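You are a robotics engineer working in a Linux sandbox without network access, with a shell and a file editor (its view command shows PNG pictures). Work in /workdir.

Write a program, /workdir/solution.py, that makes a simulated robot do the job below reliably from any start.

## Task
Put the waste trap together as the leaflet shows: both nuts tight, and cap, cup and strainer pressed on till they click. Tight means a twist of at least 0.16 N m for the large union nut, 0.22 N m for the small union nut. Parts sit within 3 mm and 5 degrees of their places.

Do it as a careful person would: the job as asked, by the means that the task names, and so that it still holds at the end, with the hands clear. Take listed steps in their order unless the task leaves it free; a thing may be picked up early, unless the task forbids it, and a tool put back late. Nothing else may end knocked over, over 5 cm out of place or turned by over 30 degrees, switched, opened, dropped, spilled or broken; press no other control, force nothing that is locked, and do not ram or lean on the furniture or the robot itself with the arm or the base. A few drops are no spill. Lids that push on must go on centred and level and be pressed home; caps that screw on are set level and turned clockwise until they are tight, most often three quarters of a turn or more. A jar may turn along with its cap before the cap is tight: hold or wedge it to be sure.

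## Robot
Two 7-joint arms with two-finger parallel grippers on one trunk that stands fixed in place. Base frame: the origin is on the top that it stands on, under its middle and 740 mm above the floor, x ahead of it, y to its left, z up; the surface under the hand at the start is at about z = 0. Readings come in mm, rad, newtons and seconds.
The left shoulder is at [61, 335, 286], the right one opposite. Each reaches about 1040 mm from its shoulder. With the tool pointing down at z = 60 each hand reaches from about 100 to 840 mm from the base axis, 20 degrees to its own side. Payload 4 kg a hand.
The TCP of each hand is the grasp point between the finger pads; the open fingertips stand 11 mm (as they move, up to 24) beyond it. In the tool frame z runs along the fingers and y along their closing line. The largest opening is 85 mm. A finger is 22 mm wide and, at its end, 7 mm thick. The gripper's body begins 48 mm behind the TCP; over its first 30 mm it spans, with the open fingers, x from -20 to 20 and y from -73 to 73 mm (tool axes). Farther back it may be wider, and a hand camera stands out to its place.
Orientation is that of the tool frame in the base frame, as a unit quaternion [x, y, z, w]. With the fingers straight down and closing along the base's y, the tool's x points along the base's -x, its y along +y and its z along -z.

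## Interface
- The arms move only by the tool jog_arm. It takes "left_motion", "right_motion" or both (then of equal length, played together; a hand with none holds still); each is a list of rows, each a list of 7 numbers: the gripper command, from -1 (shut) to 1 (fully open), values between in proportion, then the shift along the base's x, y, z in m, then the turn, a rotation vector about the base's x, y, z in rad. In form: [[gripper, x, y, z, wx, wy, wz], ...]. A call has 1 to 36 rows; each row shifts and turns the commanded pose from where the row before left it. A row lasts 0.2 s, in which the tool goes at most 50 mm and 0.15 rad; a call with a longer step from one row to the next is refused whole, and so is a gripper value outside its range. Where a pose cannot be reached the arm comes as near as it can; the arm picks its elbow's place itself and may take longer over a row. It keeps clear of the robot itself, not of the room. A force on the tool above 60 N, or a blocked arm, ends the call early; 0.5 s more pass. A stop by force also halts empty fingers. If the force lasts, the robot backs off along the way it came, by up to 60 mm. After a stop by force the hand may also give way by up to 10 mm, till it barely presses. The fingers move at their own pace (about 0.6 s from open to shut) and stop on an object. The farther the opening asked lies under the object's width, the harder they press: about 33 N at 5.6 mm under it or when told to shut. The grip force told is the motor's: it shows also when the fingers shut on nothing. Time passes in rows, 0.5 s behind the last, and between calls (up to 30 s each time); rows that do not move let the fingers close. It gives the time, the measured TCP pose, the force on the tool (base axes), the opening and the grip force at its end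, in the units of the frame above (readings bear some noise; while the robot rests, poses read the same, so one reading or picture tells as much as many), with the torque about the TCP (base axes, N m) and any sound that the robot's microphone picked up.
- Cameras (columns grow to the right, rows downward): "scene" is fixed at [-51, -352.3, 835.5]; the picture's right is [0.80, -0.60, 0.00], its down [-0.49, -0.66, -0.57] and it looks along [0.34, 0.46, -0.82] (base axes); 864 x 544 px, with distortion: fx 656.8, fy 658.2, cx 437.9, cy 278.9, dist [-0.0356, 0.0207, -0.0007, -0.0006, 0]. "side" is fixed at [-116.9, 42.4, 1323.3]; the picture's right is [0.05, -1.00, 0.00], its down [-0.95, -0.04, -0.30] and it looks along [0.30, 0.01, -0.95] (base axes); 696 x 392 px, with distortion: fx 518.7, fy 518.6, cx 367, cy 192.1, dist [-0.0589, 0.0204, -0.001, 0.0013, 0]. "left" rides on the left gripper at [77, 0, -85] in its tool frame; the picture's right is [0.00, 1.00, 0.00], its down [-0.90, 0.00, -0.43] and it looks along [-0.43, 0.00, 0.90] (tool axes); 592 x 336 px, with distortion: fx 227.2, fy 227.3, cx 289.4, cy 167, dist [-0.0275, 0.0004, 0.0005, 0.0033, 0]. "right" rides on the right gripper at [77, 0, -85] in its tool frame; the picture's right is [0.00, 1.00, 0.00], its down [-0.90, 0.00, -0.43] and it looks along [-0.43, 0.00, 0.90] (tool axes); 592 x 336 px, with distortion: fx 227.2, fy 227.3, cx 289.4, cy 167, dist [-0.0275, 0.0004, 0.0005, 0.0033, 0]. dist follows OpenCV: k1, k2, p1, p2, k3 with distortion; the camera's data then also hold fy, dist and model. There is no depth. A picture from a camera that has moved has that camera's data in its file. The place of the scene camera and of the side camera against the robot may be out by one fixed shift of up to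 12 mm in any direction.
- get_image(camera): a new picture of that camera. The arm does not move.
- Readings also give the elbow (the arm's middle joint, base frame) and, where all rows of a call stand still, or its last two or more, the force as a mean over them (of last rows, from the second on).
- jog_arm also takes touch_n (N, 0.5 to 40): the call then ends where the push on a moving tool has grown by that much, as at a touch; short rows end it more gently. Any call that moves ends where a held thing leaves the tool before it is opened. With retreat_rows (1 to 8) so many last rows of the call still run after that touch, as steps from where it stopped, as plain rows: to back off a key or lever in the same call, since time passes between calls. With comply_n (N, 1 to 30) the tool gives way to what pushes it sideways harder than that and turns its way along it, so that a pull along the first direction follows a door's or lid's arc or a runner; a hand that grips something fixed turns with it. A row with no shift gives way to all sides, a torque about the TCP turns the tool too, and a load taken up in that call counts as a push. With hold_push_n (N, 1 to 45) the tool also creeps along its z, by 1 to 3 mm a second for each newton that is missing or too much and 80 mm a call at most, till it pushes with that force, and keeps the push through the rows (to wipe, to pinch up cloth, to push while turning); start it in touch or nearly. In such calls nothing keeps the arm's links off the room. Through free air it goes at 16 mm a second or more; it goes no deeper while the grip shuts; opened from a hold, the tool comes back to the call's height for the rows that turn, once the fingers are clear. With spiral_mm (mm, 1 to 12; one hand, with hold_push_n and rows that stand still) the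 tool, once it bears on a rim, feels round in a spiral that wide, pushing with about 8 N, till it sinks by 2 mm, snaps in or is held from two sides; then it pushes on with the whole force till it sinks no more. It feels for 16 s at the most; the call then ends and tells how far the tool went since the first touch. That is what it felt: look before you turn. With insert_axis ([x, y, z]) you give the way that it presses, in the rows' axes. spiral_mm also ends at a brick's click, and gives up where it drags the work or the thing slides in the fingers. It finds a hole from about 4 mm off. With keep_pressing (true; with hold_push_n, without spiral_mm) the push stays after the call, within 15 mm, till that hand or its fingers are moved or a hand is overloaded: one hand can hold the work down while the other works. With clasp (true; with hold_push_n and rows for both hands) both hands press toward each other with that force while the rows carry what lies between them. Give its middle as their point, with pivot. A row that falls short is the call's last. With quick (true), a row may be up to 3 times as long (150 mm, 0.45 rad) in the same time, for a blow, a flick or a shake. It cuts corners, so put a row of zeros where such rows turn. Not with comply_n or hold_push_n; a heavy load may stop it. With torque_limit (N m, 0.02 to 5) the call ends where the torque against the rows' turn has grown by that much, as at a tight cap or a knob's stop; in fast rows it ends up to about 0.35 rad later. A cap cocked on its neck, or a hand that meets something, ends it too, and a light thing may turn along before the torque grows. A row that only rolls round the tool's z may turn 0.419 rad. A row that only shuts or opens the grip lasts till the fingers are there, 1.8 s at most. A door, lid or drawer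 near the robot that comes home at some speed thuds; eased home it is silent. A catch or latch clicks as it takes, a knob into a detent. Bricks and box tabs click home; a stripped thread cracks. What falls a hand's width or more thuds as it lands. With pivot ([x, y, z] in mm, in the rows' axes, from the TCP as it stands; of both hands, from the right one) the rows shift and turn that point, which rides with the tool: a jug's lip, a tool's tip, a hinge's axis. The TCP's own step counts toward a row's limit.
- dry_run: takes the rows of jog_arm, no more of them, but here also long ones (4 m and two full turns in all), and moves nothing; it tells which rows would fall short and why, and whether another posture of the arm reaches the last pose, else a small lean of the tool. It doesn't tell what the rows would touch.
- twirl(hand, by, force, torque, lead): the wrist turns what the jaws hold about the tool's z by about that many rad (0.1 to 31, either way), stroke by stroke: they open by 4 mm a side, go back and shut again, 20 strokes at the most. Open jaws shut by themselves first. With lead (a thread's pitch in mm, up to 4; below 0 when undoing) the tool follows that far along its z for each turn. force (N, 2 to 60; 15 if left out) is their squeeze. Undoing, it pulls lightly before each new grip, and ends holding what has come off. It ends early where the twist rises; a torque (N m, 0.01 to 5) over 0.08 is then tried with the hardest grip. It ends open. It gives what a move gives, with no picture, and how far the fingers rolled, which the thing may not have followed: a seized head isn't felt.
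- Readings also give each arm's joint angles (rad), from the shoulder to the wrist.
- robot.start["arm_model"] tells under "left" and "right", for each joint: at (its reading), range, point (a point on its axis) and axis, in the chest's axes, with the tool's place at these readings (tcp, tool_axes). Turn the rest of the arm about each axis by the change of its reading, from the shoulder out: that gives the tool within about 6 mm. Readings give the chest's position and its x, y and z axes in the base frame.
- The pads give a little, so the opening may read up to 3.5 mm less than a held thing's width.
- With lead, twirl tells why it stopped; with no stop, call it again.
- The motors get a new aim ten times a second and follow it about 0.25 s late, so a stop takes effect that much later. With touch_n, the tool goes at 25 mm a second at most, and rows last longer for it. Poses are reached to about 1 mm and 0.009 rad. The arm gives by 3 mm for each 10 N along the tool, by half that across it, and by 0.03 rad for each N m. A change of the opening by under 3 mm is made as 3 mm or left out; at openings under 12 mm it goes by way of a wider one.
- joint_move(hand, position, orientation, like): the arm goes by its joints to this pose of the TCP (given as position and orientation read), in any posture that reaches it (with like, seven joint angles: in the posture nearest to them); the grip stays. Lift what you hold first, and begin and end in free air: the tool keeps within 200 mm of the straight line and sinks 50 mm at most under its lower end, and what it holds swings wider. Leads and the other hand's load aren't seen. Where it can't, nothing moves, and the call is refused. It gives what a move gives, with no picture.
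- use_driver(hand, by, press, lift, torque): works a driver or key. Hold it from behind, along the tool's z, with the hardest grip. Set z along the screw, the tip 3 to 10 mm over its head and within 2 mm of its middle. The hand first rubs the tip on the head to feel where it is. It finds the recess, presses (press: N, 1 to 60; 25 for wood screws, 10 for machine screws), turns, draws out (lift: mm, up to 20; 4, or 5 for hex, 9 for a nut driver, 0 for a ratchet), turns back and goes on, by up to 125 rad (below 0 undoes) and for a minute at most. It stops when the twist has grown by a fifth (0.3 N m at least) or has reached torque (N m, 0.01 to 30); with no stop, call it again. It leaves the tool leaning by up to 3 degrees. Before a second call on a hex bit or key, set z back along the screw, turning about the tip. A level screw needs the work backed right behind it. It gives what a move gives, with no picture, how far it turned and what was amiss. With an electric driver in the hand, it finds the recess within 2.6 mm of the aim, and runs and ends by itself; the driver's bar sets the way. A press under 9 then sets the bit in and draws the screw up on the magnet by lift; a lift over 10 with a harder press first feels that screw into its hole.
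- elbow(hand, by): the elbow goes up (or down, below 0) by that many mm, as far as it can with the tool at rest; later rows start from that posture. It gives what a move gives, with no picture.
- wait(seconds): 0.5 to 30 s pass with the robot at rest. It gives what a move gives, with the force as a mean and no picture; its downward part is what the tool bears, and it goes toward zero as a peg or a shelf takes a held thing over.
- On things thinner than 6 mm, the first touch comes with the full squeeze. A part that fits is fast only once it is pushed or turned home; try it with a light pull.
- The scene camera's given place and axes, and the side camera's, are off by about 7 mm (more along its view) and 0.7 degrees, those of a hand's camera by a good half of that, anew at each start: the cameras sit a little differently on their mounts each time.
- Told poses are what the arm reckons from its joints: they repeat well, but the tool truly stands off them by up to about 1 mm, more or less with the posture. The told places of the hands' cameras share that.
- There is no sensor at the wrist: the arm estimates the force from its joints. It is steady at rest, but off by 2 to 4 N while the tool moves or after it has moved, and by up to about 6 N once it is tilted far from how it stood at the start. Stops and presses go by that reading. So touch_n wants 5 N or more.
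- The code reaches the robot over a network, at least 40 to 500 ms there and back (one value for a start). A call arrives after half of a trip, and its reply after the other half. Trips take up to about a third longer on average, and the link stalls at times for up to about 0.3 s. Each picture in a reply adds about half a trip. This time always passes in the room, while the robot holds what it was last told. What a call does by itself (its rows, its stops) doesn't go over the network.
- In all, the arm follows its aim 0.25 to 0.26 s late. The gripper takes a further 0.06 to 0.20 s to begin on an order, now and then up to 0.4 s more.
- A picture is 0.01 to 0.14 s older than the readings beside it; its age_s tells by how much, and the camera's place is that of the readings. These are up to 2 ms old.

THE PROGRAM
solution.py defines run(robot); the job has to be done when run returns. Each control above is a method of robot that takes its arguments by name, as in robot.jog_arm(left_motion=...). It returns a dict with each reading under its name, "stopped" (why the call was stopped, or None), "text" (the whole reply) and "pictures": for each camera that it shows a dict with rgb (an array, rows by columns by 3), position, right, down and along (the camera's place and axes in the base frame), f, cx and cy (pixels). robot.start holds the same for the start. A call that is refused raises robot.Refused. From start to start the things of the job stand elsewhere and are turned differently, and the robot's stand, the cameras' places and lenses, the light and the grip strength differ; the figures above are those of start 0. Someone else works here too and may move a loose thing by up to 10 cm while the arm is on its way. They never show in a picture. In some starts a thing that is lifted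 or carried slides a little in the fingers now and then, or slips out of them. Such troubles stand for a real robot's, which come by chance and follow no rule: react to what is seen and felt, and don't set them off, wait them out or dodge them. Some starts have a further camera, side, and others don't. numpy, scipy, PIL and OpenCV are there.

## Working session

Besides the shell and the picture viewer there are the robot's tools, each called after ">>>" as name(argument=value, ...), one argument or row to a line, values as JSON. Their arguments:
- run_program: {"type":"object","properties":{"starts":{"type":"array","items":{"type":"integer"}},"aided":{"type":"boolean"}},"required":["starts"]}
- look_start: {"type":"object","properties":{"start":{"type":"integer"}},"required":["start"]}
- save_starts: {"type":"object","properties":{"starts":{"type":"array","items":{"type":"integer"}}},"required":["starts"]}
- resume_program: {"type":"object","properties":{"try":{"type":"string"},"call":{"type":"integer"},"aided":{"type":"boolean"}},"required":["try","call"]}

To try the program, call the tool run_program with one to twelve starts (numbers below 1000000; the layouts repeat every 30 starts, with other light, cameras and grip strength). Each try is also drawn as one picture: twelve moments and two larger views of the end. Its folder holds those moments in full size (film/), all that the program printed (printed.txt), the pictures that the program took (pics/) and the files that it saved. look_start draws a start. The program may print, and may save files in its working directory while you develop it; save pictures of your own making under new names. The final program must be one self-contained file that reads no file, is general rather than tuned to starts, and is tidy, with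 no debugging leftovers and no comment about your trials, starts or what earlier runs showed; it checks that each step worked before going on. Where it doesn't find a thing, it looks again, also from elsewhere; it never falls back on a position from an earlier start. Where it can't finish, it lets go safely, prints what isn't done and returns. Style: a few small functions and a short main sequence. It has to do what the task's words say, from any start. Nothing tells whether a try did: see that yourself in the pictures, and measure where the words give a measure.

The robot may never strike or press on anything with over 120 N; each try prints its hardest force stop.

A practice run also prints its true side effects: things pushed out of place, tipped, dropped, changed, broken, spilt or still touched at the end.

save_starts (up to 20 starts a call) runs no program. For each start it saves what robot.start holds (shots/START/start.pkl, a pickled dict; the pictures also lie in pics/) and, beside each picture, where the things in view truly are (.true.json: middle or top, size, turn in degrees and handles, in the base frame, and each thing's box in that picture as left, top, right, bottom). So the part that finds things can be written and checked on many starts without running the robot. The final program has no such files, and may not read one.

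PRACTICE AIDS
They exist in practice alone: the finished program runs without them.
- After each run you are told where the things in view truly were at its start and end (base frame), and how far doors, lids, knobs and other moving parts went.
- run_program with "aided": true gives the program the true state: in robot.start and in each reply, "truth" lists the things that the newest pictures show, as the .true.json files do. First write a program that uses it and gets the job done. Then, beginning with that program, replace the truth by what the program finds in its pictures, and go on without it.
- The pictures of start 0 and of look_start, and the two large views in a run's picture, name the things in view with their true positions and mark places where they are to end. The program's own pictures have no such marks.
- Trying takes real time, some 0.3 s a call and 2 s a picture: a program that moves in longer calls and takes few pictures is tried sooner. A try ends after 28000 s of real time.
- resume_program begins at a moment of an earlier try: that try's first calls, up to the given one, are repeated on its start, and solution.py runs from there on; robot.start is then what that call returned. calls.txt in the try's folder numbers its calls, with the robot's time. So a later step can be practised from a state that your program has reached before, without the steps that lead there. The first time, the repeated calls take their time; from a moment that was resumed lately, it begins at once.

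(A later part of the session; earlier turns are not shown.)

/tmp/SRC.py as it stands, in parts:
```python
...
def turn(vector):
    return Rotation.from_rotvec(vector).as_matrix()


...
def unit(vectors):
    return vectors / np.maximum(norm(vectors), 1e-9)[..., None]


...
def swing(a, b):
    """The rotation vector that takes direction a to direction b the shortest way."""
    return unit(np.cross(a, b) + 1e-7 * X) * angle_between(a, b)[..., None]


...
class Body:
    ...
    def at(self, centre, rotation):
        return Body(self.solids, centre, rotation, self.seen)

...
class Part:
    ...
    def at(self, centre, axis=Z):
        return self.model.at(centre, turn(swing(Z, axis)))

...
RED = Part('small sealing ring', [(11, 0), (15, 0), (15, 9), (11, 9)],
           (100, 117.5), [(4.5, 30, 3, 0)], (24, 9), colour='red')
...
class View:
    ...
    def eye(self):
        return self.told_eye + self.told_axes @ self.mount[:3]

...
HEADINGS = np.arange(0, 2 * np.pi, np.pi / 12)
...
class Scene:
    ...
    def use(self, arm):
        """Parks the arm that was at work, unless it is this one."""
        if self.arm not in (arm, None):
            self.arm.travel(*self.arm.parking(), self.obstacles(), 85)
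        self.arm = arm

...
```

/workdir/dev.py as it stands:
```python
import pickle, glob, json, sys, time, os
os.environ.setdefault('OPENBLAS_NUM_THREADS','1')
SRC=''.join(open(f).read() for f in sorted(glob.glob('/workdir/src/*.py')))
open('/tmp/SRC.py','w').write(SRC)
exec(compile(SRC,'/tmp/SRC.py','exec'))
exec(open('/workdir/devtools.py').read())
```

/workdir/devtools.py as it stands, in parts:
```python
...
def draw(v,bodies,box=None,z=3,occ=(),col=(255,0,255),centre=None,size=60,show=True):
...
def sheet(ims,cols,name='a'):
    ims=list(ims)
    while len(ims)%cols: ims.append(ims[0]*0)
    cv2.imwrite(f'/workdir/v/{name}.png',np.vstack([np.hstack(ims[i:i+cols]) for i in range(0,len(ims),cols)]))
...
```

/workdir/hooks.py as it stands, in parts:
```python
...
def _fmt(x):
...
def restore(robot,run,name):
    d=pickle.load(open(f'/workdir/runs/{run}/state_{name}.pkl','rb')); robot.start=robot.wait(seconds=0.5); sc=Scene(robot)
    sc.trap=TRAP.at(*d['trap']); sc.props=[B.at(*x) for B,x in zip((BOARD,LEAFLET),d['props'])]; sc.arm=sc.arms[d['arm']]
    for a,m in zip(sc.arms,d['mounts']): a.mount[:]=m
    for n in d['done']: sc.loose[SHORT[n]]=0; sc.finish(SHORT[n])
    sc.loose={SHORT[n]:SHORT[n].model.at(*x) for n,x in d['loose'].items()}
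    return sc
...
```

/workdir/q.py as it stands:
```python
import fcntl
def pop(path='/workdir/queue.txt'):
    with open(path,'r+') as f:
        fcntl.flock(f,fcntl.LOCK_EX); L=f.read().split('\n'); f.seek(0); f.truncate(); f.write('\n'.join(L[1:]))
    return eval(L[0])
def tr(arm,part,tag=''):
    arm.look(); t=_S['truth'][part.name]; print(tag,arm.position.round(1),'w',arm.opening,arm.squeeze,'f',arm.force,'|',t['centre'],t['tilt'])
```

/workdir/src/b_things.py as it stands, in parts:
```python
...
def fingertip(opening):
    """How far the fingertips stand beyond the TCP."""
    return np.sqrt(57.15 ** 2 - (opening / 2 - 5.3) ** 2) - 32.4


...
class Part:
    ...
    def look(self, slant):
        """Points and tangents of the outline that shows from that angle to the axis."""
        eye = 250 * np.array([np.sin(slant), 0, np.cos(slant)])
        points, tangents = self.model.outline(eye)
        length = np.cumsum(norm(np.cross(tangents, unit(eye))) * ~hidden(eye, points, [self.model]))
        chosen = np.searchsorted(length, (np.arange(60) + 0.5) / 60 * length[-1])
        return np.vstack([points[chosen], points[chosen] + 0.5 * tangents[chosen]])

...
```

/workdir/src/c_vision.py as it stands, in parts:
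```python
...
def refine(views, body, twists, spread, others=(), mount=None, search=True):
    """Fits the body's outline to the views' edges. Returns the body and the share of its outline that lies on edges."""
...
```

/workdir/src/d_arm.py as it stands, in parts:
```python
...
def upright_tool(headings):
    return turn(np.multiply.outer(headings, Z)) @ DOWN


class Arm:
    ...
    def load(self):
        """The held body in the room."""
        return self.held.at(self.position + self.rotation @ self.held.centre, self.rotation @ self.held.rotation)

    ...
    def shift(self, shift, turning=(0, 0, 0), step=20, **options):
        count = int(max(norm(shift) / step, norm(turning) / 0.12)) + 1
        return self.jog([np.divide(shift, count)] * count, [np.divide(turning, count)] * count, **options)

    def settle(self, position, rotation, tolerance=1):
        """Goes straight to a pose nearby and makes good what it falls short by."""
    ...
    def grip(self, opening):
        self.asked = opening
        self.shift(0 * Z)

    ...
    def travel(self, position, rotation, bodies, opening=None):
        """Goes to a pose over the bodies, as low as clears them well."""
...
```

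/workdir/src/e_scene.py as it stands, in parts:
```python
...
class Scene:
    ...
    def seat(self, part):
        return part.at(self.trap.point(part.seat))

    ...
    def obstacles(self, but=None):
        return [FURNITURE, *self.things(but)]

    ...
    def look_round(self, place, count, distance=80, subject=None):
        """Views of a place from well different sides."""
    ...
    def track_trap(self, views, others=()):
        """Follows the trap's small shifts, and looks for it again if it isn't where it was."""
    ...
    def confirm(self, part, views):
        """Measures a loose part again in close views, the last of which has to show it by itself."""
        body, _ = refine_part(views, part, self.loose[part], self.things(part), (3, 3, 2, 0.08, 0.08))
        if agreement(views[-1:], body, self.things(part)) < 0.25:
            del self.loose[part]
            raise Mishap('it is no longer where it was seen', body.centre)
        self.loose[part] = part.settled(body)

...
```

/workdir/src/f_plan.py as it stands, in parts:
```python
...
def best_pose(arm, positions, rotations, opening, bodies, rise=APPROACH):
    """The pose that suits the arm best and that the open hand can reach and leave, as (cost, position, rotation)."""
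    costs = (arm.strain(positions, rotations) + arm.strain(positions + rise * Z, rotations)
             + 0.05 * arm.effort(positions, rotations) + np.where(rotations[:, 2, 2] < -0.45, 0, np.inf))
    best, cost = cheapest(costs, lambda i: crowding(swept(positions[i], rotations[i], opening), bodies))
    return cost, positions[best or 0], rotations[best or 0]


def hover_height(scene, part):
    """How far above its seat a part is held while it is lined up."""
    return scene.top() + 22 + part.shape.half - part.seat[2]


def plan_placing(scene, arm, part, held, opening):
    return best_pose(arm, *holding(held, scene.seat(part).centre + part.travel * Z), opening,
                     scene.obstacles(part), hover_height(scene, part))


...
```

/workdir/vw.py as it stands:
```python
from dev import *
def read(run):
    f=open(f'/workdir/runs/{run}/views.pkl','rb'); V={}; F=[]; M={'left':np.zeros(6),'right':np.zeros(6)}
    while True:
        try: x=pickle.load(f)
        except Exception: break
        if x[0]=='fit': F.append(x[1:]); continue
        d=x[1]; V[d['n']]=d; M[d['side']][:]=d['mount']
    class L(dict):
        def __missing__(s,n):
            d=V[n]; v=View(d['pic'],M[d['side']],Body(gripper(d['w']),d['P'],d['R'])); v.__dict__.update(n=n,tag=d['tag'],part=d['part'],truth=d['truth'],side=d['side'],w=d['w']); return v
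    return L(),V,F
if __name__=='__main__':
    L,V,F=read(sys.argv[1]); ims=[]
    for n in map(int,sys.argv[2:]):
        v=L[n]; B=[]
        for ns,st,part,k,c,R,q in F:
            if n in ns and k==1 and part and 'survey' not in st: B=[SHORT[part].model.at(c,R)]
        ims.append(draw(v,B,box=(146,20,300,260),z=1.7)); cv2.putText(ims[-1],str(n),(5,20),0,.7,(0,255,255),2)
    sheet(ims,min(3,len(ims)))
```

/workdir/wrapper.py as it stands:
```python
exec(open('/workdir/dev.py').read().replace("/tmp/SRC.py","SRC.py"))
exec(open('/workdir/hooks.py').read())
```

>>> resume_program(
  try="029_start30",
  call=156,
  aided=true,
)

```text
start 30: the program ran to its end; ended at 385 s after 16 calls; force stops 0; side effects: none; picture: runs/033_start30/film.png
truly, at the start (base frame, mm): bottle trap middle [276.0, 46.0, 61.0], turned 95.0 degrees; tail pipe middle [408.0, 142.0, 51.0], turned 115.0 degrees; hose tail middle [438.0, 7.0, 39.0], turned -130.0 degrees; large sealing ring middle [290.0, 240.0, 13.0], turned -90.0 degrees; small sealing ring middle [402.0, -148.0, 13.0], turned -175.0 degrees; sink gasket middle [255.0, 315.0, 19.0], turned -90.0 degrees; large union nut middle [215.0, 240.0, 22.0], turned -90.0 degrees; small union nut middle [167.0, -90.0, 22.0], turned -18.0 degrees; blanking cap middle [251.0, -172.0, 17.0], turned 20.0 degrees; waste cup middle [401.0, 358.0, 32.0], turned 136.0 degrees; sink strainer middle [318.0, -174.0, 27.0], turned -174.0 degrees; waste trap leaflet middle [565.0, 80.0, 133.0], turned -90.0 degrees; green work board middle [295.0, 80.0, 12.0], turned -90.0 degrees
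truly, at the end (base frame, mm): bottle trap middle [280.0, 46.0, 61.0], turned 93.0 degrees; tail pipe middle [284.0, 1.0, 131.0], turned 114.0 degrees; hose tail middle [278.0, 100.0, 127.0], turned -97.0 degrees; large sealing ring middle [286.0, 2.0, 172.0], turned -102.0 degrees; small sealing ring middle [278.0, 100.0, 118.0], turned -142.0 degrees; sink gasket middle [257.0, 314.0, 19.0], turned -90.0 degrees; large union nut middle [217.0, 239.0, 22.0], turned -90.0 degrees; small union nut middle [168.0, -92.0, 22.0], turned -18.0 degrees; blanking cap middle [252.0, -174.0, 17.0], turned 19.0 degrees; waste cup middle [404.0, 356.0, 32.0], turned 135.0 degrees; sink strainer middle [319.0, -176.0, 27.0], turned -174.0 degrees; green work board middle [296.0, 78.0, 12.0], turned -90.0 degrees; waste trap leaflet middle [565.0, 80.0, 133.0], turned -90.0 degrees; tea towel middle [499.0, 754.0, 19.0], its own corners [[497.0, 874.0, 1.0], [452.0, 782.0, 1.0], [536.0, 627.0, 1.0], [449.0, 702.0, 21.0]], 20% lying open
(1.08904403688112, 55.04499702920981, 0.34498697926197236) <[284.4   0.6 172.5] t19.8>
cost 0.5590458260441371 edge [301.64  12.35 169.85]
down [278.7  -4.  170.8] w 60.8 0.0 f [-0.7 -0.4  0.2] | [285.0, 2.0, 172.0] 23
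wiped [273.7  -7.2 182.9] w 61.2 0.1 f [-1.1  0.5 -1. ] | [282.0, -1.0, 173.0] 18
back [278.8  -4.3 182.8] w 60.8 0.1 f [-0.9 -0.2 -1.9] | [286.0, 2.0, 172.0] 22
sim 385.1 real 49 cpu 2 views 6
```

>>> resume_program(
  try="030_start30",
  call=156,
  aided=true,
)

```text
start 30: the program ran to its end; ended at 384 s after 16 calls; force stops 0; side effects: none; picture: runs/034_start30/film.png
truly, at the start (base frame, mm): bottle trap middle [276.0, 46.0, 61.0], turned 95.0 degrees; tail pipe middle [408.0, 142.0, 51.0], turned 115.0 degrees; hose tail middle [438.0, 7.0, 39.0], turned -130.0 degrees; large sealing ring middle [290.0, 240.0, 13.0], turned -90.0 degrees; small sealing ring middle [402.0, -148.0, 13.0], turned -175.0 degrees; sink gasket middle [255.0, 315.0, 19.0], turned -90.0 degrees; large union nut middle [215.0, 240.0, 22.0], turned -90.0 degrees; small union nut middle [167.0, -90.0, 22.0], turned -18.0 degrees; blanking cap middle [251.0, -172.0, 17.0], turned 20.0 degrees; waste cup middle [401.0, 358.0, 32.0], turned 136.0 degrees; sink strainer middle [318.0, -174.0, 27.0], turned -174.0 degrees; waste trap leaflet middle [565.0, 80.0, 133.0], turned -90.0 degrees; green work board middle [295.0, 80.0, 12.0], turned -90.0 degrees
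truly, at the end (base frame, mm): bottle trap middle [280.0, 46.0, 61.0], turned 93.0 degrees; tail pipe middle [284.0, 1.0, 131.0], turned 114.0 degrees; hose tail middle [278.0, 100.0, 127.0], turned -97.0 degrees; large sealing ring middle [286.0, -2.0, 172.0], turned -103.0 degrees; small sealing ring middle [278.0, 100.0, 118.0], turned -142.0 degrees; sink gasket middle [257.0, 314.0, 19.0], turned -90.0 degrees; large union nut middle [217.0, 239.0, 22.0], turned -90.0 degrees; small union nut middle [168.0, -92.0, 22.0], turned -18.0 degrees; blanking cap middle [252.0, -174.0, 17.0], turned 19.0 degrees; waste cup middle [404.0, 356.0, 32.0], turned 135.0 degrees; sink strainer middle [319.0, -176.0, 27.0], turned -174.0 degrees; green work board middle [296.0, 78.0, 12.0], turned -90.0 degrees; waste trap leaflet middle [565.0, 80.0, 133.0], turned -90.0 degrees; tea towel middle [499.0, 754.0, 19.0], its own corners [[497.0, 874.0, 1.0], [452.0, 782.0, 1.0], [536.0, 627.0, 1.0], [449.0, 702.0, 21.0]], 20% lying open
(2.988271664560895, 55.46508624236364, 0.6331229510293649) <[285.7  -2.7 173. ] t36.3>
cost 0.4169567009388093 edge [295.72 -19.09 164.46]
down [281.3   5.1 165.5] w 60.8 0.1 f [ 0.3  0.5 -0.7] | [286.0, -2.0, 172.0] 32
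wiped [278.3   9.4 177.6] w 61.2 0.1 f [-0.8  0.7 -1.8] | [284.0, 0.0, 172.0] 27
back [280.6   4.2 177.3] w 60.8 0.0 f [-1.2  1.1 -1.5] | [286.0, -2.0, 172.0] 28
sim 383.4 real 50 cpu 2 views 6
```

>>> resume_program(
  try="032_start42",
  call=114,
  aided=true,
)

```text
start 42: the program ran to its end; ended at 253 s after 16 calls; force stops 0; side effects: none; picture: runs/035_start42/film.png
truly, at the start (base frame, mm): bottle trap middle [250.0, 8.0, 61.0], turned -12.0 degrees; tail pipe middle [404.0, 83.0, 51.0], turned 34.0 degrees; hose tail middle [401.0, -128.0, 47.0], turned 108.0 degrees; large sealing ring middle [290.0, 140.0, 13.0], turned -90.0 degrees; small sealing ring middle [237.0, -189.0, 13.0], turned -36.0 degrees; sink gasket middle [255.0, 215.0, 19.0], turned -90.0 degrees; large union nut middle [215.0, 140.0, 22.0], turned -90.0 degrees; small union nut middle [155.0, -174.0, 19.0], turned -55.0 degrees; blanking cap middle [328.0, -171.0, 17.0], turned 24.0 degrees; waste cup middle [405.0, 210.0, 32.0], turned -3.0 degrees; sink strainer middle [384.0, -273.0, 27.0], turned 148.0 degrees; waste trap leaflet middle [564.0, -69.0, 133.0], turned -91.0 degrees; green work board middle [295.0, -20.0, 12.0], turned -90.0 degrees
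truly, at the end (base frame, mm): bottle trap middle [250.0, 8.0, 61.0], turned -12.0 degrees; tail pipe middle [206.0, 16.0, 131.0], turned 48.0 degrees; hose tail middle [304.0, -5.0, 127.0], turned 121.0 degrees; large sealing ring middle [290.0, 140.0, 13.0], turned -90.0 degrees; small sealing ring middle [304.0, -5.0, 141.0], turned -24.0 degrees; sink gasket middle [255.0, 215.0, 19.0], turned -90.0 degrees; large union nut middle [215.0, 140.0, 22.0], turned -90.0 degrees; small union nut middle [155.0, -174.0, 19.0], turned -55.0 degrees; blanking cap middle [328.0, -171.0, 17.0], turned 24.0 degrees; waste cup middle [405.0, 210.0, 32.0], turned -3.0 degrees; sink strainer middle [384.0, -273.0, 27.0], turned 148.0 degrees; green work board middle [295.0, -20.0, 12.0], turned -90.0 degrees; waste trap leaflet middle [564.0, -69.0, 133.0], turned -91.0 degrees
(3.5112357010368465, 45.746054069143355, 0.8343172436808834) <[304.8  -2.5 163.2] t47.8>
cost 0.5163775772171059 edge [308.2   10.48 155.16]
down [302.3 -11.4 157.8] w 50.0 0.0 f [-0.2  0.1  0.4] | [305.0, -1.0, 162.0] 48
wiped [300.8 -17.3 170.2] w 50.0 0.0 f [-0.3 -0.4  0.3] | [303.0, -6.0, 147.0] 16
back [302.9 -11.  170.3] w 50.0 0.0 f [-1.1 -0.5  0.2] | [304.0, -5.0, 141.0] 13
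sim 252.6 real 45 cpu 3 views 6
```

>>> resume_program(
  try="031_start42",
  call=114,
  aided=true,
)

```text
start 42: the program ran to its end; ended at 253 s after 16 calls; force stops 0; side effects: none; picture: runs/036_start42/film.png
truly, at the start (base frame, mm): bottle trap middle [250.0, 8.0, 61.0], turned -12.0 degrees; tail pipe middle [404.0, 83.0, 51.0], turned 34.0 degrees; hose tail middle [401.0, -128.0, 47.0], turned 108.0 degrees; large sealing ring middle [290.0, 140.0, 13.0], turned -90.0 degrees; small sealing ring middle [237.0, -189.0, 13.0], turned -36.0 degrees; sink gasket middle [255.0, 215.0, 19.0], turned -90.0 degrees; large union nut middle [215.0, 140.0, 22.0], turned -90.0 degrees; small union nut middle [155.0, -174.0, 19.0], turned -55.0 degrees; blanking cap middle [328.0, -171.0, 17.0], turned 24.0 degrees; waste cup middle [405.0, 210.0, 32.0], turned -3.0 degrees; sink strainer middle [384.0, -273.0, 27.0], turned 148.0 degrees; waste trap leaflet middle [564.0, -69.0, 133.0], turned -91.0 degrees; green work board middle [295.0, -20.0, 12.0], turned -90.0 degrees
truly, at the end (base frame, mm): bottle trap middle [250.0, 8.0, 61.0], turned -12.0 degrees; tail pipe middle [206.0, 16.0, 131.0], turned 48.0 degrees; hose tail middle [304.0, -5.0, 127.0], turned 122.0 degrees; large sealing ring middle [290.0, 140.0, 13.0], turned -90.0 degrees; small sealing ring middle [302.0, -15.0, 158.0], turned -15.0 degrees; sink gasket middle [255.0, 215.0, 19.0], turned -90.0 degrees; large union nut middle [215.0, 140.0, 22.0], turned -90.0 degrees; small union nut middle [155.0, -174.0, 19.0], turned -55.0 degrees; blanking cap middle [328.0, -171.0, 17.0], turned 24.0 degrees; waste cup middle [405.0, 210.0, 32.0],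 turned -3.0 degrees; sink strainer middle [384.0, -273.0, 27.0], turned 148.0 degrees; green work board middle [295.0, -20.0, 12.0], turned -90.0 degrees; waste trap leaflet middle [564.0, -69.0, 133.0], turned -91.0 degrees
(8.810117259335755, 41.9128738562346, 1.2766837239759152) <[302.2 -15.1 159.4] t73.1>
cost 0.5479077037467007 edge [300.39 -23.54 146.36]
down [304.9  -1.4 149.3] w 50.0 0.0 f [-0.1 -0.3 -1. ] | [302.0, -15.0, 158.0] 74
wiped [306.4   3.7 161.6] w 50.0 0.0 f [-1.3 -1.  -0.9] | [303.0, -12.0, 160.0] 70
back [304.7  -2.  161.7] w 50.0 0.1 f [ 0.   0.  -0.3] | [302.0, -15.0, 158.0] 75
sim 253.1 real 54 cpu 3 views 6
```

```bash
cd /workdir; cat > solution.py <<'E'
exec(open('/workdir/wrapper.py').read()); exec(open('/workdir/q.py').read())
def experiment(robot):
    run_,name,side,dx,dy=pop(); part=SHORT[name]
    sc=restore(robot,run_,name); arm=sc.arms[side]; sc.use(arm)
    views=sc.look_round(sc.loose[part].centre,2,70,part); sc.confirm(part,views); body=sc.loose[part]
    if part is RED: width,aside,pitch,depth,corner=5,12.5,np.pi/4,5,11
    else: width,aside,pitch,depth,corner=8.2,16.4,0,5,0
    rots=upright_tool(HEADINGS)@turn(pitch*Y)
    if rots[0][2,0]<0: rots=upright_tool(HEADINGS)@turn(-pitch*Y)
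    pos=body.centre+(4.5-depth)*Z+aside*rots[...,1]+corner*rots[...,0]-fingertip(width)*rots[...,2]
    cost,p,R=best_pose(arm,pos,rots,width+8,sc.obstacles(part)); print(cost,p,R[:,2])
    arm.travel(p+40*Z,R,sc.obstacles(),width+9); arm.settle(p+12*Z,R); arm.shift(p-arm.position,step=3); arm.settle(p,R); tr(arm,part,'at')
    arm.grip(0); tr(arm,part,'shut')
    del sc.loose[part]; arm.held=body.at((body.centre-p)@R,R.T@body.rotation); arm.loose_opening=width+7
    arm.shift(25*Z,step=10); tr(arm,part,'up'); print(_fmt(arm.load()))
    cost, position, rotation = plan_placing(sc, arm, part, arm.held, arm.loose_opening)
    arm.travel(position + (hover_height(sc, part) - part.travel) * Z, rotation, sc.obstacles())
    view=arm.look(); tr(arm,part,'over'); print(_fmt(arm.load()))
    body,q=refine([view],arm.load(),np.kron(np.eye(2), arm.rotation.T)[:5],[1,0.8,1,0.06,0.06]); print(_fmt(body),q)
    cv2.imwrite('/workdir/v/a.png',draw(view,[body],centre=body.centre,size=70,z=4))
    arm.held = body.at((body.centre - arm.position) @ arm.rotation, arm.rotation.T @ body.rotation)
    sc.track_trap([view],[arm.load()])
    far=unit(-arm.rotation[:,1]*[1,1,0]); top=166 if part is RED else 173
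    rot=turn(swing(arm.load().axis,unit(Z+0.16*far)))@arm.rotation
    rim=np.r_[sc.seat(part).centre[:2],top+4.5]+dx*np.cross(Z,far)+dy*far
    def go(c,**k): arm.shift(c-arm.load().centre,step=2,**k)
    arm.settle(rim+3*far+8*Z-rot@arm.held.centre,rot)
    go(rim+3*far); tr(arm,part,'hook')
    go(rim-2*far); tr(arm,part,'pull')
    arm.shift(-6*Z,step=2,touch_n=5); tr(arm,part,'down')
    arm.held=None; arm.grip(arm.loose_opening); tr(arm,part,'open'); arm.shift(30*Z); tr(arm,part,'end')
E
printf "'027_start30','blue',1,1,1\n'027_start42','red',0,0,0\n" > queue.txt
```

```text
(no output)
```

>>> resume_program(
  try="027_start30",
  call=131,
  aided=true,
)

```text
start 30: the program ran to its end; ended at 358 s after 27 calls; force stops 0; side effects: none; picture: runs/037_start30/film.png
truly, at the start (base frame, mm): bottle trap middle [276.0, 46.0, 61.0], turned 95.0 degrees; tail pipe middle [408.0, 142.0, 51.0], turned 115.0 degrees; hose tail middle [438.0, 7.0, 39.0], turned -130.0 degrees; large sealing ring middle [290.0, 240.0, 13.0], turned -90.0 degrees; small sealing ring middle [402.0, -148.0, 13.0], turned -175.0 degrees; sink gasket middle [255.0, 315.0, 19.0], turned -90.0 degrees; large union nut middle [215.0, 240.0, 22.0], turned -90.0 degrees; small union nut middle [167.0, -90.0, 22.0], turned -18.0 degrees; blanking cap middle [251.0, -172.0, 17.0], turned 20.0 degrees; waste cup middle [401.0, 358.0, 32.0], turned 136.0 degrees; sink strainer middle [318.0, -174.0, 27.0], turned -174.0 degrees; waste trap leaflet middle [565.0, 80.0, 133.0], turned -90.0 degrees; green work board middle [295.0, 80.0, 12.0], turned -90.0 degrees
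truly, at the end (base frame, mm): bottle trap middle [280.0, 46.0, 61.0], turned 93.0 degrees; tail pipe middle [284.0, 1.0, 131.0], turned 113.0 degrees; hose tail middle [278.0, 100.0, 127.0], turned -97.0 degrees; large sealing ring middle [283.0, 1.0, 118.0], turned -111.0 degrees; small sealing ring middle [278.0, 100.0, 118.0], turned -142.0 degrees; sink gasket middle [257.0, 314.0, 19.0], turned -90.0 degrees; large union nut middle [217.0, 239.0, 22.0], turned -90.0 degrees; small union nut middle [168.0, -92.0, 22.0], turned -18.0 degrees; blanking cap middle [252.0, -174.0, 17.0], turned 19.0 degrees; waste cup middle [404.0, 356.0, 32.0], turned 135.0 degrees; sink strainer middle [319.0, -176.0, 27.0], turned -174.0 degrees; green work board middle [296.0, 78.0, 12.0], turned -90.0 degrees; waste trap leaflet middle [565.0, 80.0, 133.0], turned -90.0 degrees; tea towel middle [499.0, 754.0, 19.0], its own corners [[497.0, 874.0, 1.0], [452.0, 782.0, 1.0], [536.0, 627.0, 1.0], [449.0, 702.0, 21.0]], 20% lying open
0.994547127624591 [305.91 245.96  36.74] [ 0.  0. -1.]
at [306.  246.7  37.4] w 17.6 0.1 f [ 0.  -0.2  0.3] | [292.0, 239.0, 13.0] 0
shut [306.  246.7  37.3] w 7.6 41.3 f [ 0.  -0.2  0.5] | [292.0, 238.0, 14.0] 3
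up [306.  246.5  62. ] w 7.6 42.2 f [ 1.  -0.3 -1.5] | [292.0, 238.0, 38.0] 3
<[292.  238.2  37.7] t0.4>
over [299.3   4.4 224.3] w 7.6 42.2 f [ 0.4  1.5 -0.9] | [284.0, 0.0, 200.0] 3
<[283.4   0.3 200.1] t0.2>
<[283.8  -1.3 201.6] t3.1> 0.49894211822664514
hook [290.6   1.9 202.7] w 7.6 42.5 f [ 0.6  0.2 -1.7] | [280.0, -1.0, 176.0] 9
pull [295.9   3.2 203.1] w 7.6 42.1 f [ 0.3  0.  -0.9] | [285.0, 1.0, 176.0] 9
down [295.6   3.2 198.2] w 7.6 42.3 f [-0.1 -0.3  1.5] | [285.0, 1.0, 171.0] 9
open [295.9   3.2 198.2] w 15.6 0.1 f [0.3 0.7 2.6] | [283.0, 1.0, 147.0] 6
end [295.6   3.  227.2] w 15.6 0.1 f [-0.8 -0.9 -2. ] | [283.0, 1.0, 118.0] 0
sim 357.6 real 87 cpu 3 views 12
```

>>> resume_program(
  try="027_start42",
  call=88,
  aided=true,
)

```text
start 42: the program ran to its end; ended at 227 s after 28 calls; force stops 0; side effects: none; picture: runs/038_start42/film.png
truly, at the start (base frame, mm): bottle trap middle [250.0, 8.0, 61.0], turned -12.0 degrees; tail pipe middle [404.0, 83.0, 51.0], turned 34.0 degrees; hose tail middle [401.0, -128.0, 47.0], turned 108.0 degrees; large sealing ring middle [290.0, 140.0, 13.0], turned -90.0 degrees; small sealing ring middle [237.0, -189.0, 13.0], turned -36.0 degrees; sink gasket middle [255.0, 215.0, 19.0], turned -90.0 degrees; large union nut middle [215.0, 140.0, 22.0], turned -90.0 degrees; small union nut middle [155.0, -174.0, 19.0], turned -55.0 degrees; blanking cap middle [328.0, -171.0, 17.0], turned 24.0 degrees; waste cup middle [405.0, 210.0, 32.0], turned -3.0 degrees; sink strainer middle [384.0, -273.0, 27.0], turned 148.0 degrees; waste trap leaflet middle [564.0, -69.0, 133.0], turned -91.0 degrees; green work board middle [295.0, -20.0, 12.0], turned -90.0 degrees
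truly, at the end (base frame, mm): bottle trap middle [250.0, 8.0, 61.0], turned -12.0 degrees; tail pipe middle [206.0, 16.0, 131.0], turned 48.0 degrees; hose tail middle [304.0, -5.0, 127.0], turned 122.0 degrees; large sealing ring middle [290.0, 140.0, 13.0], turned -90.0 degrees; small sealing ring middle [304.0, -4.0, 118.0], turned 9.0 degrees; sink gasket middle [255.0, 215.0, 19.0], turned -90.0 degrees; large union nut middle [215.0, 140.0, 22.0], turned -90.0 degrees; small union nut middle [155.0, -174.0, 19.0], turned -55.0 degrees; blanking cap middle [328.0, -171.0, 17.0], turned 24.0 degrees; waste cup middle [405.0, 210.0, 32.0], turned -3.0 degrees; sink strainer middle [384.0, -273.0, 27.0], turned 148.0 degrees; green work board middle [295.0, -20.0, 12.0], turned -90.0 degrees; waste trap leaflet middle [564.0, -69.0, 133.0], turned -91.0 degrees
1.6542250055220302 [ 227.26 -202.13   37.23] [ 0.71 -0.   -0.71]
at [ 226.7 -202.2   37.6] w 13.6 0.2 f [-0.8  1.3  1.2] | [237.0, -189.0, 13.0] 0
shut [ 226.6 -202.3   37.9] w 4.1 28.7 f [-0.7  0.9  1.2] | [236.0, -189.0, 14.0] 5
up [ 226.7 -202.2   63.1] w 4.1 28.9 f [-2.1 -0.1  0. ] | [236.0, -189.0, 39.0] 5
<[ 236.4 -189.7   38.4] t0.1>
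over [302.2 -20.5 223.7] w 4.1 28.5 f [-1.2 -0.6  1.3] | [304.0, -5.0, 200.0] 5
<[304.4  -4.8 199. ] t0.3>
<[303.8  -5.6 198.7] t0.5> 0.477856682761728
hook [297.1 -16.2 196.9] w 4.1 28.6 f [-1.6  0.3  1.3] | [301.0, -4.0, 171.0] 4
pull [299.7 -19.8 196.9] w 4.1 28.8 f [-1.6  0.3  1.4] | [303.0, -8.0, 171.0] 4
down [299.7 -19.7 191.5] w 4.1 29.0 f [-1.3  0.3  1.8] | [303.0, -7.0, 166.0] 3
open [299.6 -19.8 192.2] w 11.6 0.1 f [-1.6 -0.1  4.2] | [303.0, -4.0, 118.0] 0
end [299.3 -19.6 221. ] w 12.1 0.1 f [-1.3  0.1  1.3] | [304.0, -4.0, 118.0] 0
sim 227.2 real 92 cpu 2 views 12
```

```bash
cd /workdir; ./lgp 027_start30 hose 110 | grep -v "^ *[0-9.]* [<>] \(track\|confirm\|agree\)"
```

```text
 90.5 > install hose [call 43]
 90.5 > advance hose [call 43]
 90.5 < offset (191.55, -88.00, 0.00)
 90.5 < engaged False
 90.5 > pick_up hose [call 43]
 90.5 < plan_grasp G(right [439.4 5.3 55.5] slant 0 open 37 [0.73 0.76 1.61 0. 0.77 1.52])
 118.3 . r [387.2 35. 108.5] f [-0.1 -0.3 -0.1] w 85.2 0.0 
 118.3 view 20 ([438.0, 7.0, 39.0], 0) T[280.9, 1.3, 0. ] 95.0
 123.0 . r [439.1 40.3 109.4] f [-0.6 -0.7 -2.2] w 85.2 0.1 
 123.0 view 21 ([438.0, 7.0, 39.0], 0) T[280.9, 1.3, 0. ] 95.0
 123.0 refine v[20, 21] solids 1 <[437.8 6.3 39.6] t0.5> d[-1.6 1. 0.6] rot[-0.1 -0.5 0. ] q 0.45 
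 123.0 < plan_grasp G(right [437.8 6.3 55.5] slant 0 open 37 [ 0.73 0.76 1.61 -0. 0.77 -0.84])
 125.0 . r [437.5 6.7 110.3] f [-0.2 0.1 -1.3] w 37.6 0.1 
 125.0 view 22 ([438.0, 7.0, 39.0], 0) T[280.9, 1.3, 0. ] 95.0
 125.0 refine v[20, 21, 22] solids 1 <[437.7 6.3 39.8] t0.3> d[-0.1 -0. 0.8] rot[-0.2 -0.1 0. ] q 0.45 
 128.5 . r [437.7 6.7 55.5] f [-0.4 -0.2 -0.5] w 37.6 0.0 
 129.8 . r [437.7 6.8 55.4] f [-0.3 -0.3 -0.4] w 20.8 41.8 
 131.2 . r [437.7 6.7 79.9] f [-1.2 0.2 -1.6] w 20.8 41.5 
 131.2 > put_on hose [call 52]
 134.0 . r [271.9 99.1 190.8] f [ 0.4 -0.2 -1.4] w 20.8 41.8 
 134.0 > line_up hose [call 53]
 134.0 view 23 ([272.0, 100.0, 175.0], 0) T[280.9, 1.3, 0. ] 95.0
 134.0 refine v[23] solids 1 <[271.7 100.3 179.5] t2.4> d[-0.3 1.1 5.2] rot[-1.7 -1.4 0. ] q 0.33 
 134.0 refine v[23] solids 7 <[280.6 0.1 0. ] t0.0> d[-0.6 0.8 0. ] rot[ 0. 0. -0.5] q 0.42 
 135.4 . r [273. 98.4 184.7] f [-0.4 0.4 -0.6] w 20.8 41.7 
 135.4 > lower hose [call 55]
 138.4 . r [273.1 98.9 143.3] f [0.5 1.5 0.3] w 20.8 42.2 ["row 10: TOUCH; the commanded pose now lies on the row's line, as far along as the tool g"]
 155.6 . r [270.7 100.9 143. ] f [-4.5 -7.2 10.1] w 20.8 41.6 ['the right tool went since the first touch: [-2.2, 2.3, -0.2]']
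 156.9 . r [270.7 100.8 143. ] f [ 0.3 -0.7 0.3] w 20.8 41.2 ["row 2: TOUCH; the commanded pose now lies on the row's line, as far along as the tool go"]
 174.3 . r [274.3 99.3 142.9] f [-1.3 1.6 7.7] w 20.8 42.2 ['the right tool went since the first touch: [3.4, -1.7, -0.1]']
 175.6 . r [274.2 99. 142.9] f [-1.3 3.7 -0.7] w 20.8 41.7 ["row 2: TOUCH; the commanded pose now lies on the row's line, as far along as the tool go"]
 193.1 . r [276.6 99.9 143. ] f [-11.6 2.7 7.4] w 20.8 41.9 ['the right tool went since the first touch: [2.4, 1.0, 0.1]']
 193.1 < lower False
 193.1 ! put_on it does not go on
 193.1 ! advance it does not go on
 193.1 > recover hose [call 61]
 194.4 . r [283.6 96.6 181.4] f [-1. 1. -1.9] w 20.8 41.9 
 194.4 > set_down hose [call 62]
 194.4 < plan_parking ([355.5 73.5 58.3], [-0.3 1. -0. 1. 0.3 0. 0. -0. -1. ])
 196.8 . r [355.2 73.7 87.8] f [ 0.4 -0.8 0.7] w 20.8 41.9 
 199.3 . r [356. 73.9 63.5] f [-0.3 0. 0.6] w 20.8 42.3 ["row 9: TOUCH; the commanded pose now lies on the row's line, as far along as the tool go"]
 200.5 . r [356. 74. 63.4] f [-0.1 0.5 0. ] w 32.8 0.1 
 201.6 . r [357.6 72.8 94.2] f [-0.2 -1.3 -0.4] w 32.8 0.1 
 201.6 > advance hose [call 66]
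 201.6 < offset (86.61, -72.00, 0.00)
 201.6 < engaged False
 201.6 > pick_up hose [call 66]
 201.6 < plan_grasp G(right [355.5 75.3 71.5] slant 0 open 37 [ 0.95 0.73 1.61 0. 0.8 -0.89])
 203.8 . r [384.8 22.9 124.8] f [-0.7 -0.6 -2.2] w 85.2 0.0 
 203.8 view 24 ([354.0, 78.0, 47.0], 0) T[283.4, 1.1, 0. ] 93.0
 208.3 . r [390. 76.3 124.4] f [-0.4 0.2 0. ] w 85.2 0.1 
 208.3 view 25 ([354.0, 78.0, 47.0], 0) T[283.4, 1.1, 0. ] 93.0
 208.3 refine v[24, 25] solids 1 <[354.1 77.2 47.7] t0.7> d[-1.4 1.9 -7.3] rot[ 0.7 0.3 -0. ] q 0.49 
 208.3 < plan_grasp G(right [354.1 77.2 63.5] slant 0 open 37 [0.95 0.74 1.62 0. 0.78 0.95])
 210.7 . r [353.9 76.5 118.7] f [-0.3 0. -0.7] w 36.8 0.1 
 210.7 view 26 ([354.0, 78.0, 47.0], 0) T[283.4, 1.1, 0. ] 93.0
 210.7 refine v[24, 25, 26] solids 1 <[354.1 77.1 47.6] t0.4> d[-0. -0.1 0.6] rot[ 0.4 -0. 0. ] q 0.45 
 214.3 . r [354.4 78. 63.1] f [-0.9 -0.4 -1.1] w 36.8 0.1 
 215.7 . r [354.5 78. 63.4] f [-1. -0.3 -1.1] w 20.8 41.7 
 217.1 . r [355. 78.1 88.5] f [ 0.1 -0.3 -2.2] w 20.8 41.4 
 217.1 > put_on hose [call 75]
 219.3 . r [271.7 100.2 190.2] f [-0.4 -0.4 -1.3] w 20.8 41.7 
 219.3 > line_up hose [call 76]
 219.3 view 27 ([272.0, 100.0, 174.0], 1) T[283.4, 1.1, 0. ] 93.0
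 219.3 refine v[27] solids 1 <[272.4 98.9 175.4] t2.1> d[ 0.8 -1.4 1.7] rot[-0.2 1.7 0. ] q 0.35 
 219.3 refine v[27] solids 7 <[283.6 -0.2 0. ] t0.0> d[ 3. -0.3 0. ] rot[ 0. 0. -1.3] q 0.47 
 220.8 . r [276.2 100.7 189. ] f [-1.4 0.2 -1.3] w 20.8 42.2 
 220.8 view 28 ([277.0, 101.0, 173.0], 1) T[283.4, 1.1, 0. ] 93.0
 220.8 refine v[28] solids 1 <[276.5 99.7 173.4] t0.6> d[-0.9 0.3 -0.8] rot[ 0. -0.7 0. ] q 0.34 
 220.8 refine v[28] solids 7 <[283.5 -0.2 0. ] t0.0> d[-0.1 0. 0. ] rot[0. 0. 0.1] q 0.45 
 220.8 > lower hose [call 79]
 224.0 . r [277.2 100.7 143.8] f [ 0. -1.7 3.2] w 20.8 41.8 
 224.0 < lower True
 225.8 . r [277. 100.6 143.8] f [-0.1 -0.8 -1.8] w 32.8 0.1 
 227.0 . r [276.2 100.7 171.3] f [-0.1 0.3 -1.9] w 32.8 0.0 
 227.0 < put_on True
 227.0 > inspect hose [call 82]
 228.7 . r [224.8 68.7 186.6] f [-0.7 0.1 -1.3] w 85.2 0.1 
 228.7 view 29 ([278.0, 100.0, 127.0], 0) T[283.4, 1.1, 0. ] 93.0
 233.7 . r [247.4 117.7 187. ] f [-0.4 -0.1 -0.2] w 85.2 0.1 
 233.7 view 30 ([278.0, 100.0, 127.0], 0) T[283.4, 1.1, 0. ] 93.0
 239.8 . r [307.4 81.9 186.3] f [-0.7 0.4 -0.7] w 85.2 0.0 
 239.8 view 31 ([278.0, 100.0, 127.0], 0) T[283.4, 1.1, 0. ] 93.0
 239.8 refine v[29, 30, 31] solids 7 <[283.6 -0.2 0. ] t0.0> d[ 0. -0. 0.] rot[ 0. 0. -0.7] q 0.47 
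 239.8 refine v[29, 30, 31] solids 1 <[278.3 99.5 127.6] t0.6> d[-0.2 -0.2 0.6] rot[ 0.3 -0.5 -0. ] q 0.49 
 239.8 < offset (0.30, 0.65, 0.01)
 239.8 < seated True
 239.8 < install True
```

```bash
cd /workdir; ./lgp 027_start38 red 100 | grep -v "^ *[0-9.]* [<>] \(track\|confirm\|agree\)" | sed -n '18,60p'
```

```text
 195.0 . r [339.2 -51.7 60.3] f [-0.2 0. -0.3] w 14.3 32.8 
 195.0 > put_on red [call 94]
 197.9 . r [245.2 81.9 220.2] f [ 0.4 -0.1 -2.1] w 14.3 32.7 
 197.9 > line_up red [call 95]
 197.9 view 38 ([245.0, 82.0, 197.0], 0) T[344.8, 70.5, 0. ] 173.0
 197.9 refine v[38] solids 9 <[344.6 69.9 0. ] t0.0> d[-0.7 0.2 0. ] rot[ 0. 0. -0.] q 0.56 
 197.9 > lower red [call 96]
 199.7 . r [246.2 81.9 198.6] f [-0.2 1.2 -0.5] w 14.3 33.0 
 200.6 . r [245.2 82.5 198.6] f [-0.3 1.2 -0.5] w 14.3 33.6 
 202.2 . r [245.4 83. 193.8] f [-0.1 1.1 0.5] w 14.3 33.0 ["row 5: TOUCH; the commanded pose now lies on the row's line, as far along as the tool go"]
 202.2 < lower True
 203.4 . r [245.4 83. 193.7] f [ 0.1 1.2 -0.1] w 42.4 0.1 
 204.4 . r [245.3 82.6 223.7] f [ 1.2 0.5 -0.6] w 42.4 0.2 
 204.4 < put_on True
 204.4 > inspect red [call 101]
 206.4 . r [305.4 82.1 177.3] f [ 0.7 1. -0.7] w 85.3 0.0 
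 206.4 view 39 ([245.0, 81.0, 161.0], 36) T[344.8, 70.5, 0. ] 173.0
 211.0 . r [262.8 113.4 177.3] f [-0.3 1.8 -0.9] w 85.3 0.1 
 211.0 view 40 ([245.0, 81.0, 161.0], 36) T[344.8, 70.5, 0. ] 173.0
 214.6 . r [276.2 64.7 177.9] f [ 0.6 0.8 -0.7] w 85.3 0.1 
 214.6 view 41 ([245.0, 81.0, 161.0], 36) T[344.8, 70.5, 0. ] 173.0
 214.6 refine v[39, 40, 41] solids 9 <[345.3 69.8 0. ] t0.0> d[ 0.7 -0.1 0. ] rot[0. 0. 0.] q 0.52 
 214.6 refine v[39, 40, 41] solids 1 <[245.7 82.1 114.2] t5.0> d[-0.4 -0.3 -3.3] rot[-1.6 4.7 -0. ] q 0.37 
 214.6 refine v[39, 40, 41] solids 1 <[245.4 81.3 162.2] t144.4> d[ 0.1 0.1 -0.4] rot[0. 1.3 0.7] q 0.54 
 214.6 refine v[39, 40, 41] solids 1 <[245.4 81.4 162.2] t35.8> d[ 0.2 0.1 -0.1] rot[-2.8 2.5 -0.1] q 0.54 
 214.6 refine v[39, 40, 41] solids 1 <[245.4 81.3 162.2] t35.5> d[ 0.4 0.1 -1.9] rot[ 1. -5. -2.] q 0.54 
 214.6 < offset (1.33, 44.66, 0.62)
 214.6 < seated False
 214.6 > advance red [call 107]
 214.6 < offset (1.33, 44.66, 0.62)
 214.6 < engaged True
 214.6 > press red [call 107]
 217.0 . r [245.6 82.9 214.6] f [ 1. -0.7 -1.3] w 24.3 0.1 
 219.9 . r [245.4 83.5 166.8] f [ 0.7 0.3 -1.1] w 24.3 0.0 ["row 12: TOUCH; the commanded pose now lies on the row's line, as far along as the tool g"]
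 223.0 . r [246.3 83.7 159.3] f [ 0.7 -0.8 7.8] w 30.8 19.6 
 224.4 . r [245.8 83. 223.9] f [ 0.3 0.5 -2.5] w 30.8 18.8 
 224.4 < press True
 224.4 > inspect red [call 111]
 226.2 . r [186.1 82.7 176.7] f [ 0.3 0.9 -1.2] w 85.3 0.1 
 226.2 view 42 ([246.0, 84.0, 140.0], 14) T[344.8, 70.5, 0. ] 173.0
 230.8 . r [228.2 112.8 177.8] f [2. 1.3 0. ] w 85.3 0.1 
 230.8 view 43 ([246.0, 84.0, 140.0], 14) T[344.8, 70.5, 0. ] 173.0
 235.8 . r [276.7 64.9 177.5] f [ 0.6 0.1 -0.5] w 85.3 0.1 
```

```bash
cd /workdir; cat > /tmp/a.py <<'E'
import sys; sys.path.insert(0,'/workdir')
from vw import *
L,V,F=read('027_start30'); ims=[]
for n in (23,21,29):
    v=L[n]; B=[SHORT[p].model.at(c,R) for ns,st,p,k,c,R,q in F if n in ns and k==1 and p and 'survey' not in st][-1]
    ims+= [draw(v,[],centre=B.centre,size=75,z=3.3),draw(v,[B],centre=B.centre,size=75,z=3.3)]
sheet(ims[::2]+ims[1::2],3)
E
python /tmp/a.py; cat dims.py
```

```text
from dev import *
def fitdims(build,p,sets,free,sig=1.0,iters=6,reach=3,width=0.8,mount=False,zfix=False):
    """sets: list of dict(views, body, others). build(p)->Body. Joint fit of dims and poses (and mounts)."""
    keys=list(p); p=dict(p); p0=dict(p)
    for it in range(iters):
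        B=build(p); Bs=[build({**p,k:p[k]+1e-3}) for k in keys]; blocks=[]
        for s in sets:
            b=s['body']=B.at(s['body'].centre,s['body'].rotation); tw=twists_of(b,free) if not zfix else np.eye(6)[:2]
            e=Edges(s['views'],b,s.get('others',()),tw,mount,reach); D=[]
            for v in s['views']:
                P,T_=b.outline(v.eye); sh=v.shows(P,[b,*s.get('others',())]); px=v.project(P[sh]); n=unit(v.project(P[sh]+0.1*T_[sh])-px)[:,::-1]*[1,-1]; cols=[]
                for b2 in Bs:
                    P2,_=b2.at(b.centre,b.rotation).outline(v.eye)
                    cols.append(((v.project(P2[sh])-px)*n).sum(1)*1e3 if len(P2)==len(P) else 0*px[:,0])
                D.append(np.array(cols).T)
            e.slopes=np.c_[e.slopes,np.clip(np.vstack(D),-5,5)]; blocks.append((e,tw))
        k=blocks[0][0].slopes.shape[1]-len(keys); N=k*len(sets)+len(keys); x=np.zeros(N)
        for _ in range(5):
            H=np.eye(N)*1e-2; g=np.zeros(N); H[-len(keys):,-len(keys):]=np.eye(len(keys))/sig**2; g[-len(keys):]=[(p0[q]-p[q])/sig**2 for q in keys]; qs=[]
            for i,(e,tw) in enumerate(blocks):
                idx=np.r_[i*k:(i+1)*k,N-len(keys):N]; pl,w=e.nearest(x[idx],width); W=e.slopes.T*w
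                H[np.ix_(idx,idx)]+=W@e.slopes; g[idx]+=W@pl; qs.append(e.nearest(x[idx],0.6)[1].mean())
            x=np.linalg.solve(H,g)
        for i,(s,(e,tw)) in enumerate(zip(sets,blocks)):
            t=x[i*k:i*k+len(tw)]@tw; s['body']=s['body'].moved(t[:3],t[3:])
            if mount: s['views'][0].mount+=x[i*k+len(tw):(i+1)*k]
        for q,d in zip(keys,x[-len(keys):]): p[q]+=d
        if it in (0,iters-1): print({q:round(float(v),2) for q,v in p.items()},np.mean(qs).round(3))
    for s in sets: s['body']=build(p).at(s['body'].centre,s['body'].rotation)
    return p
```

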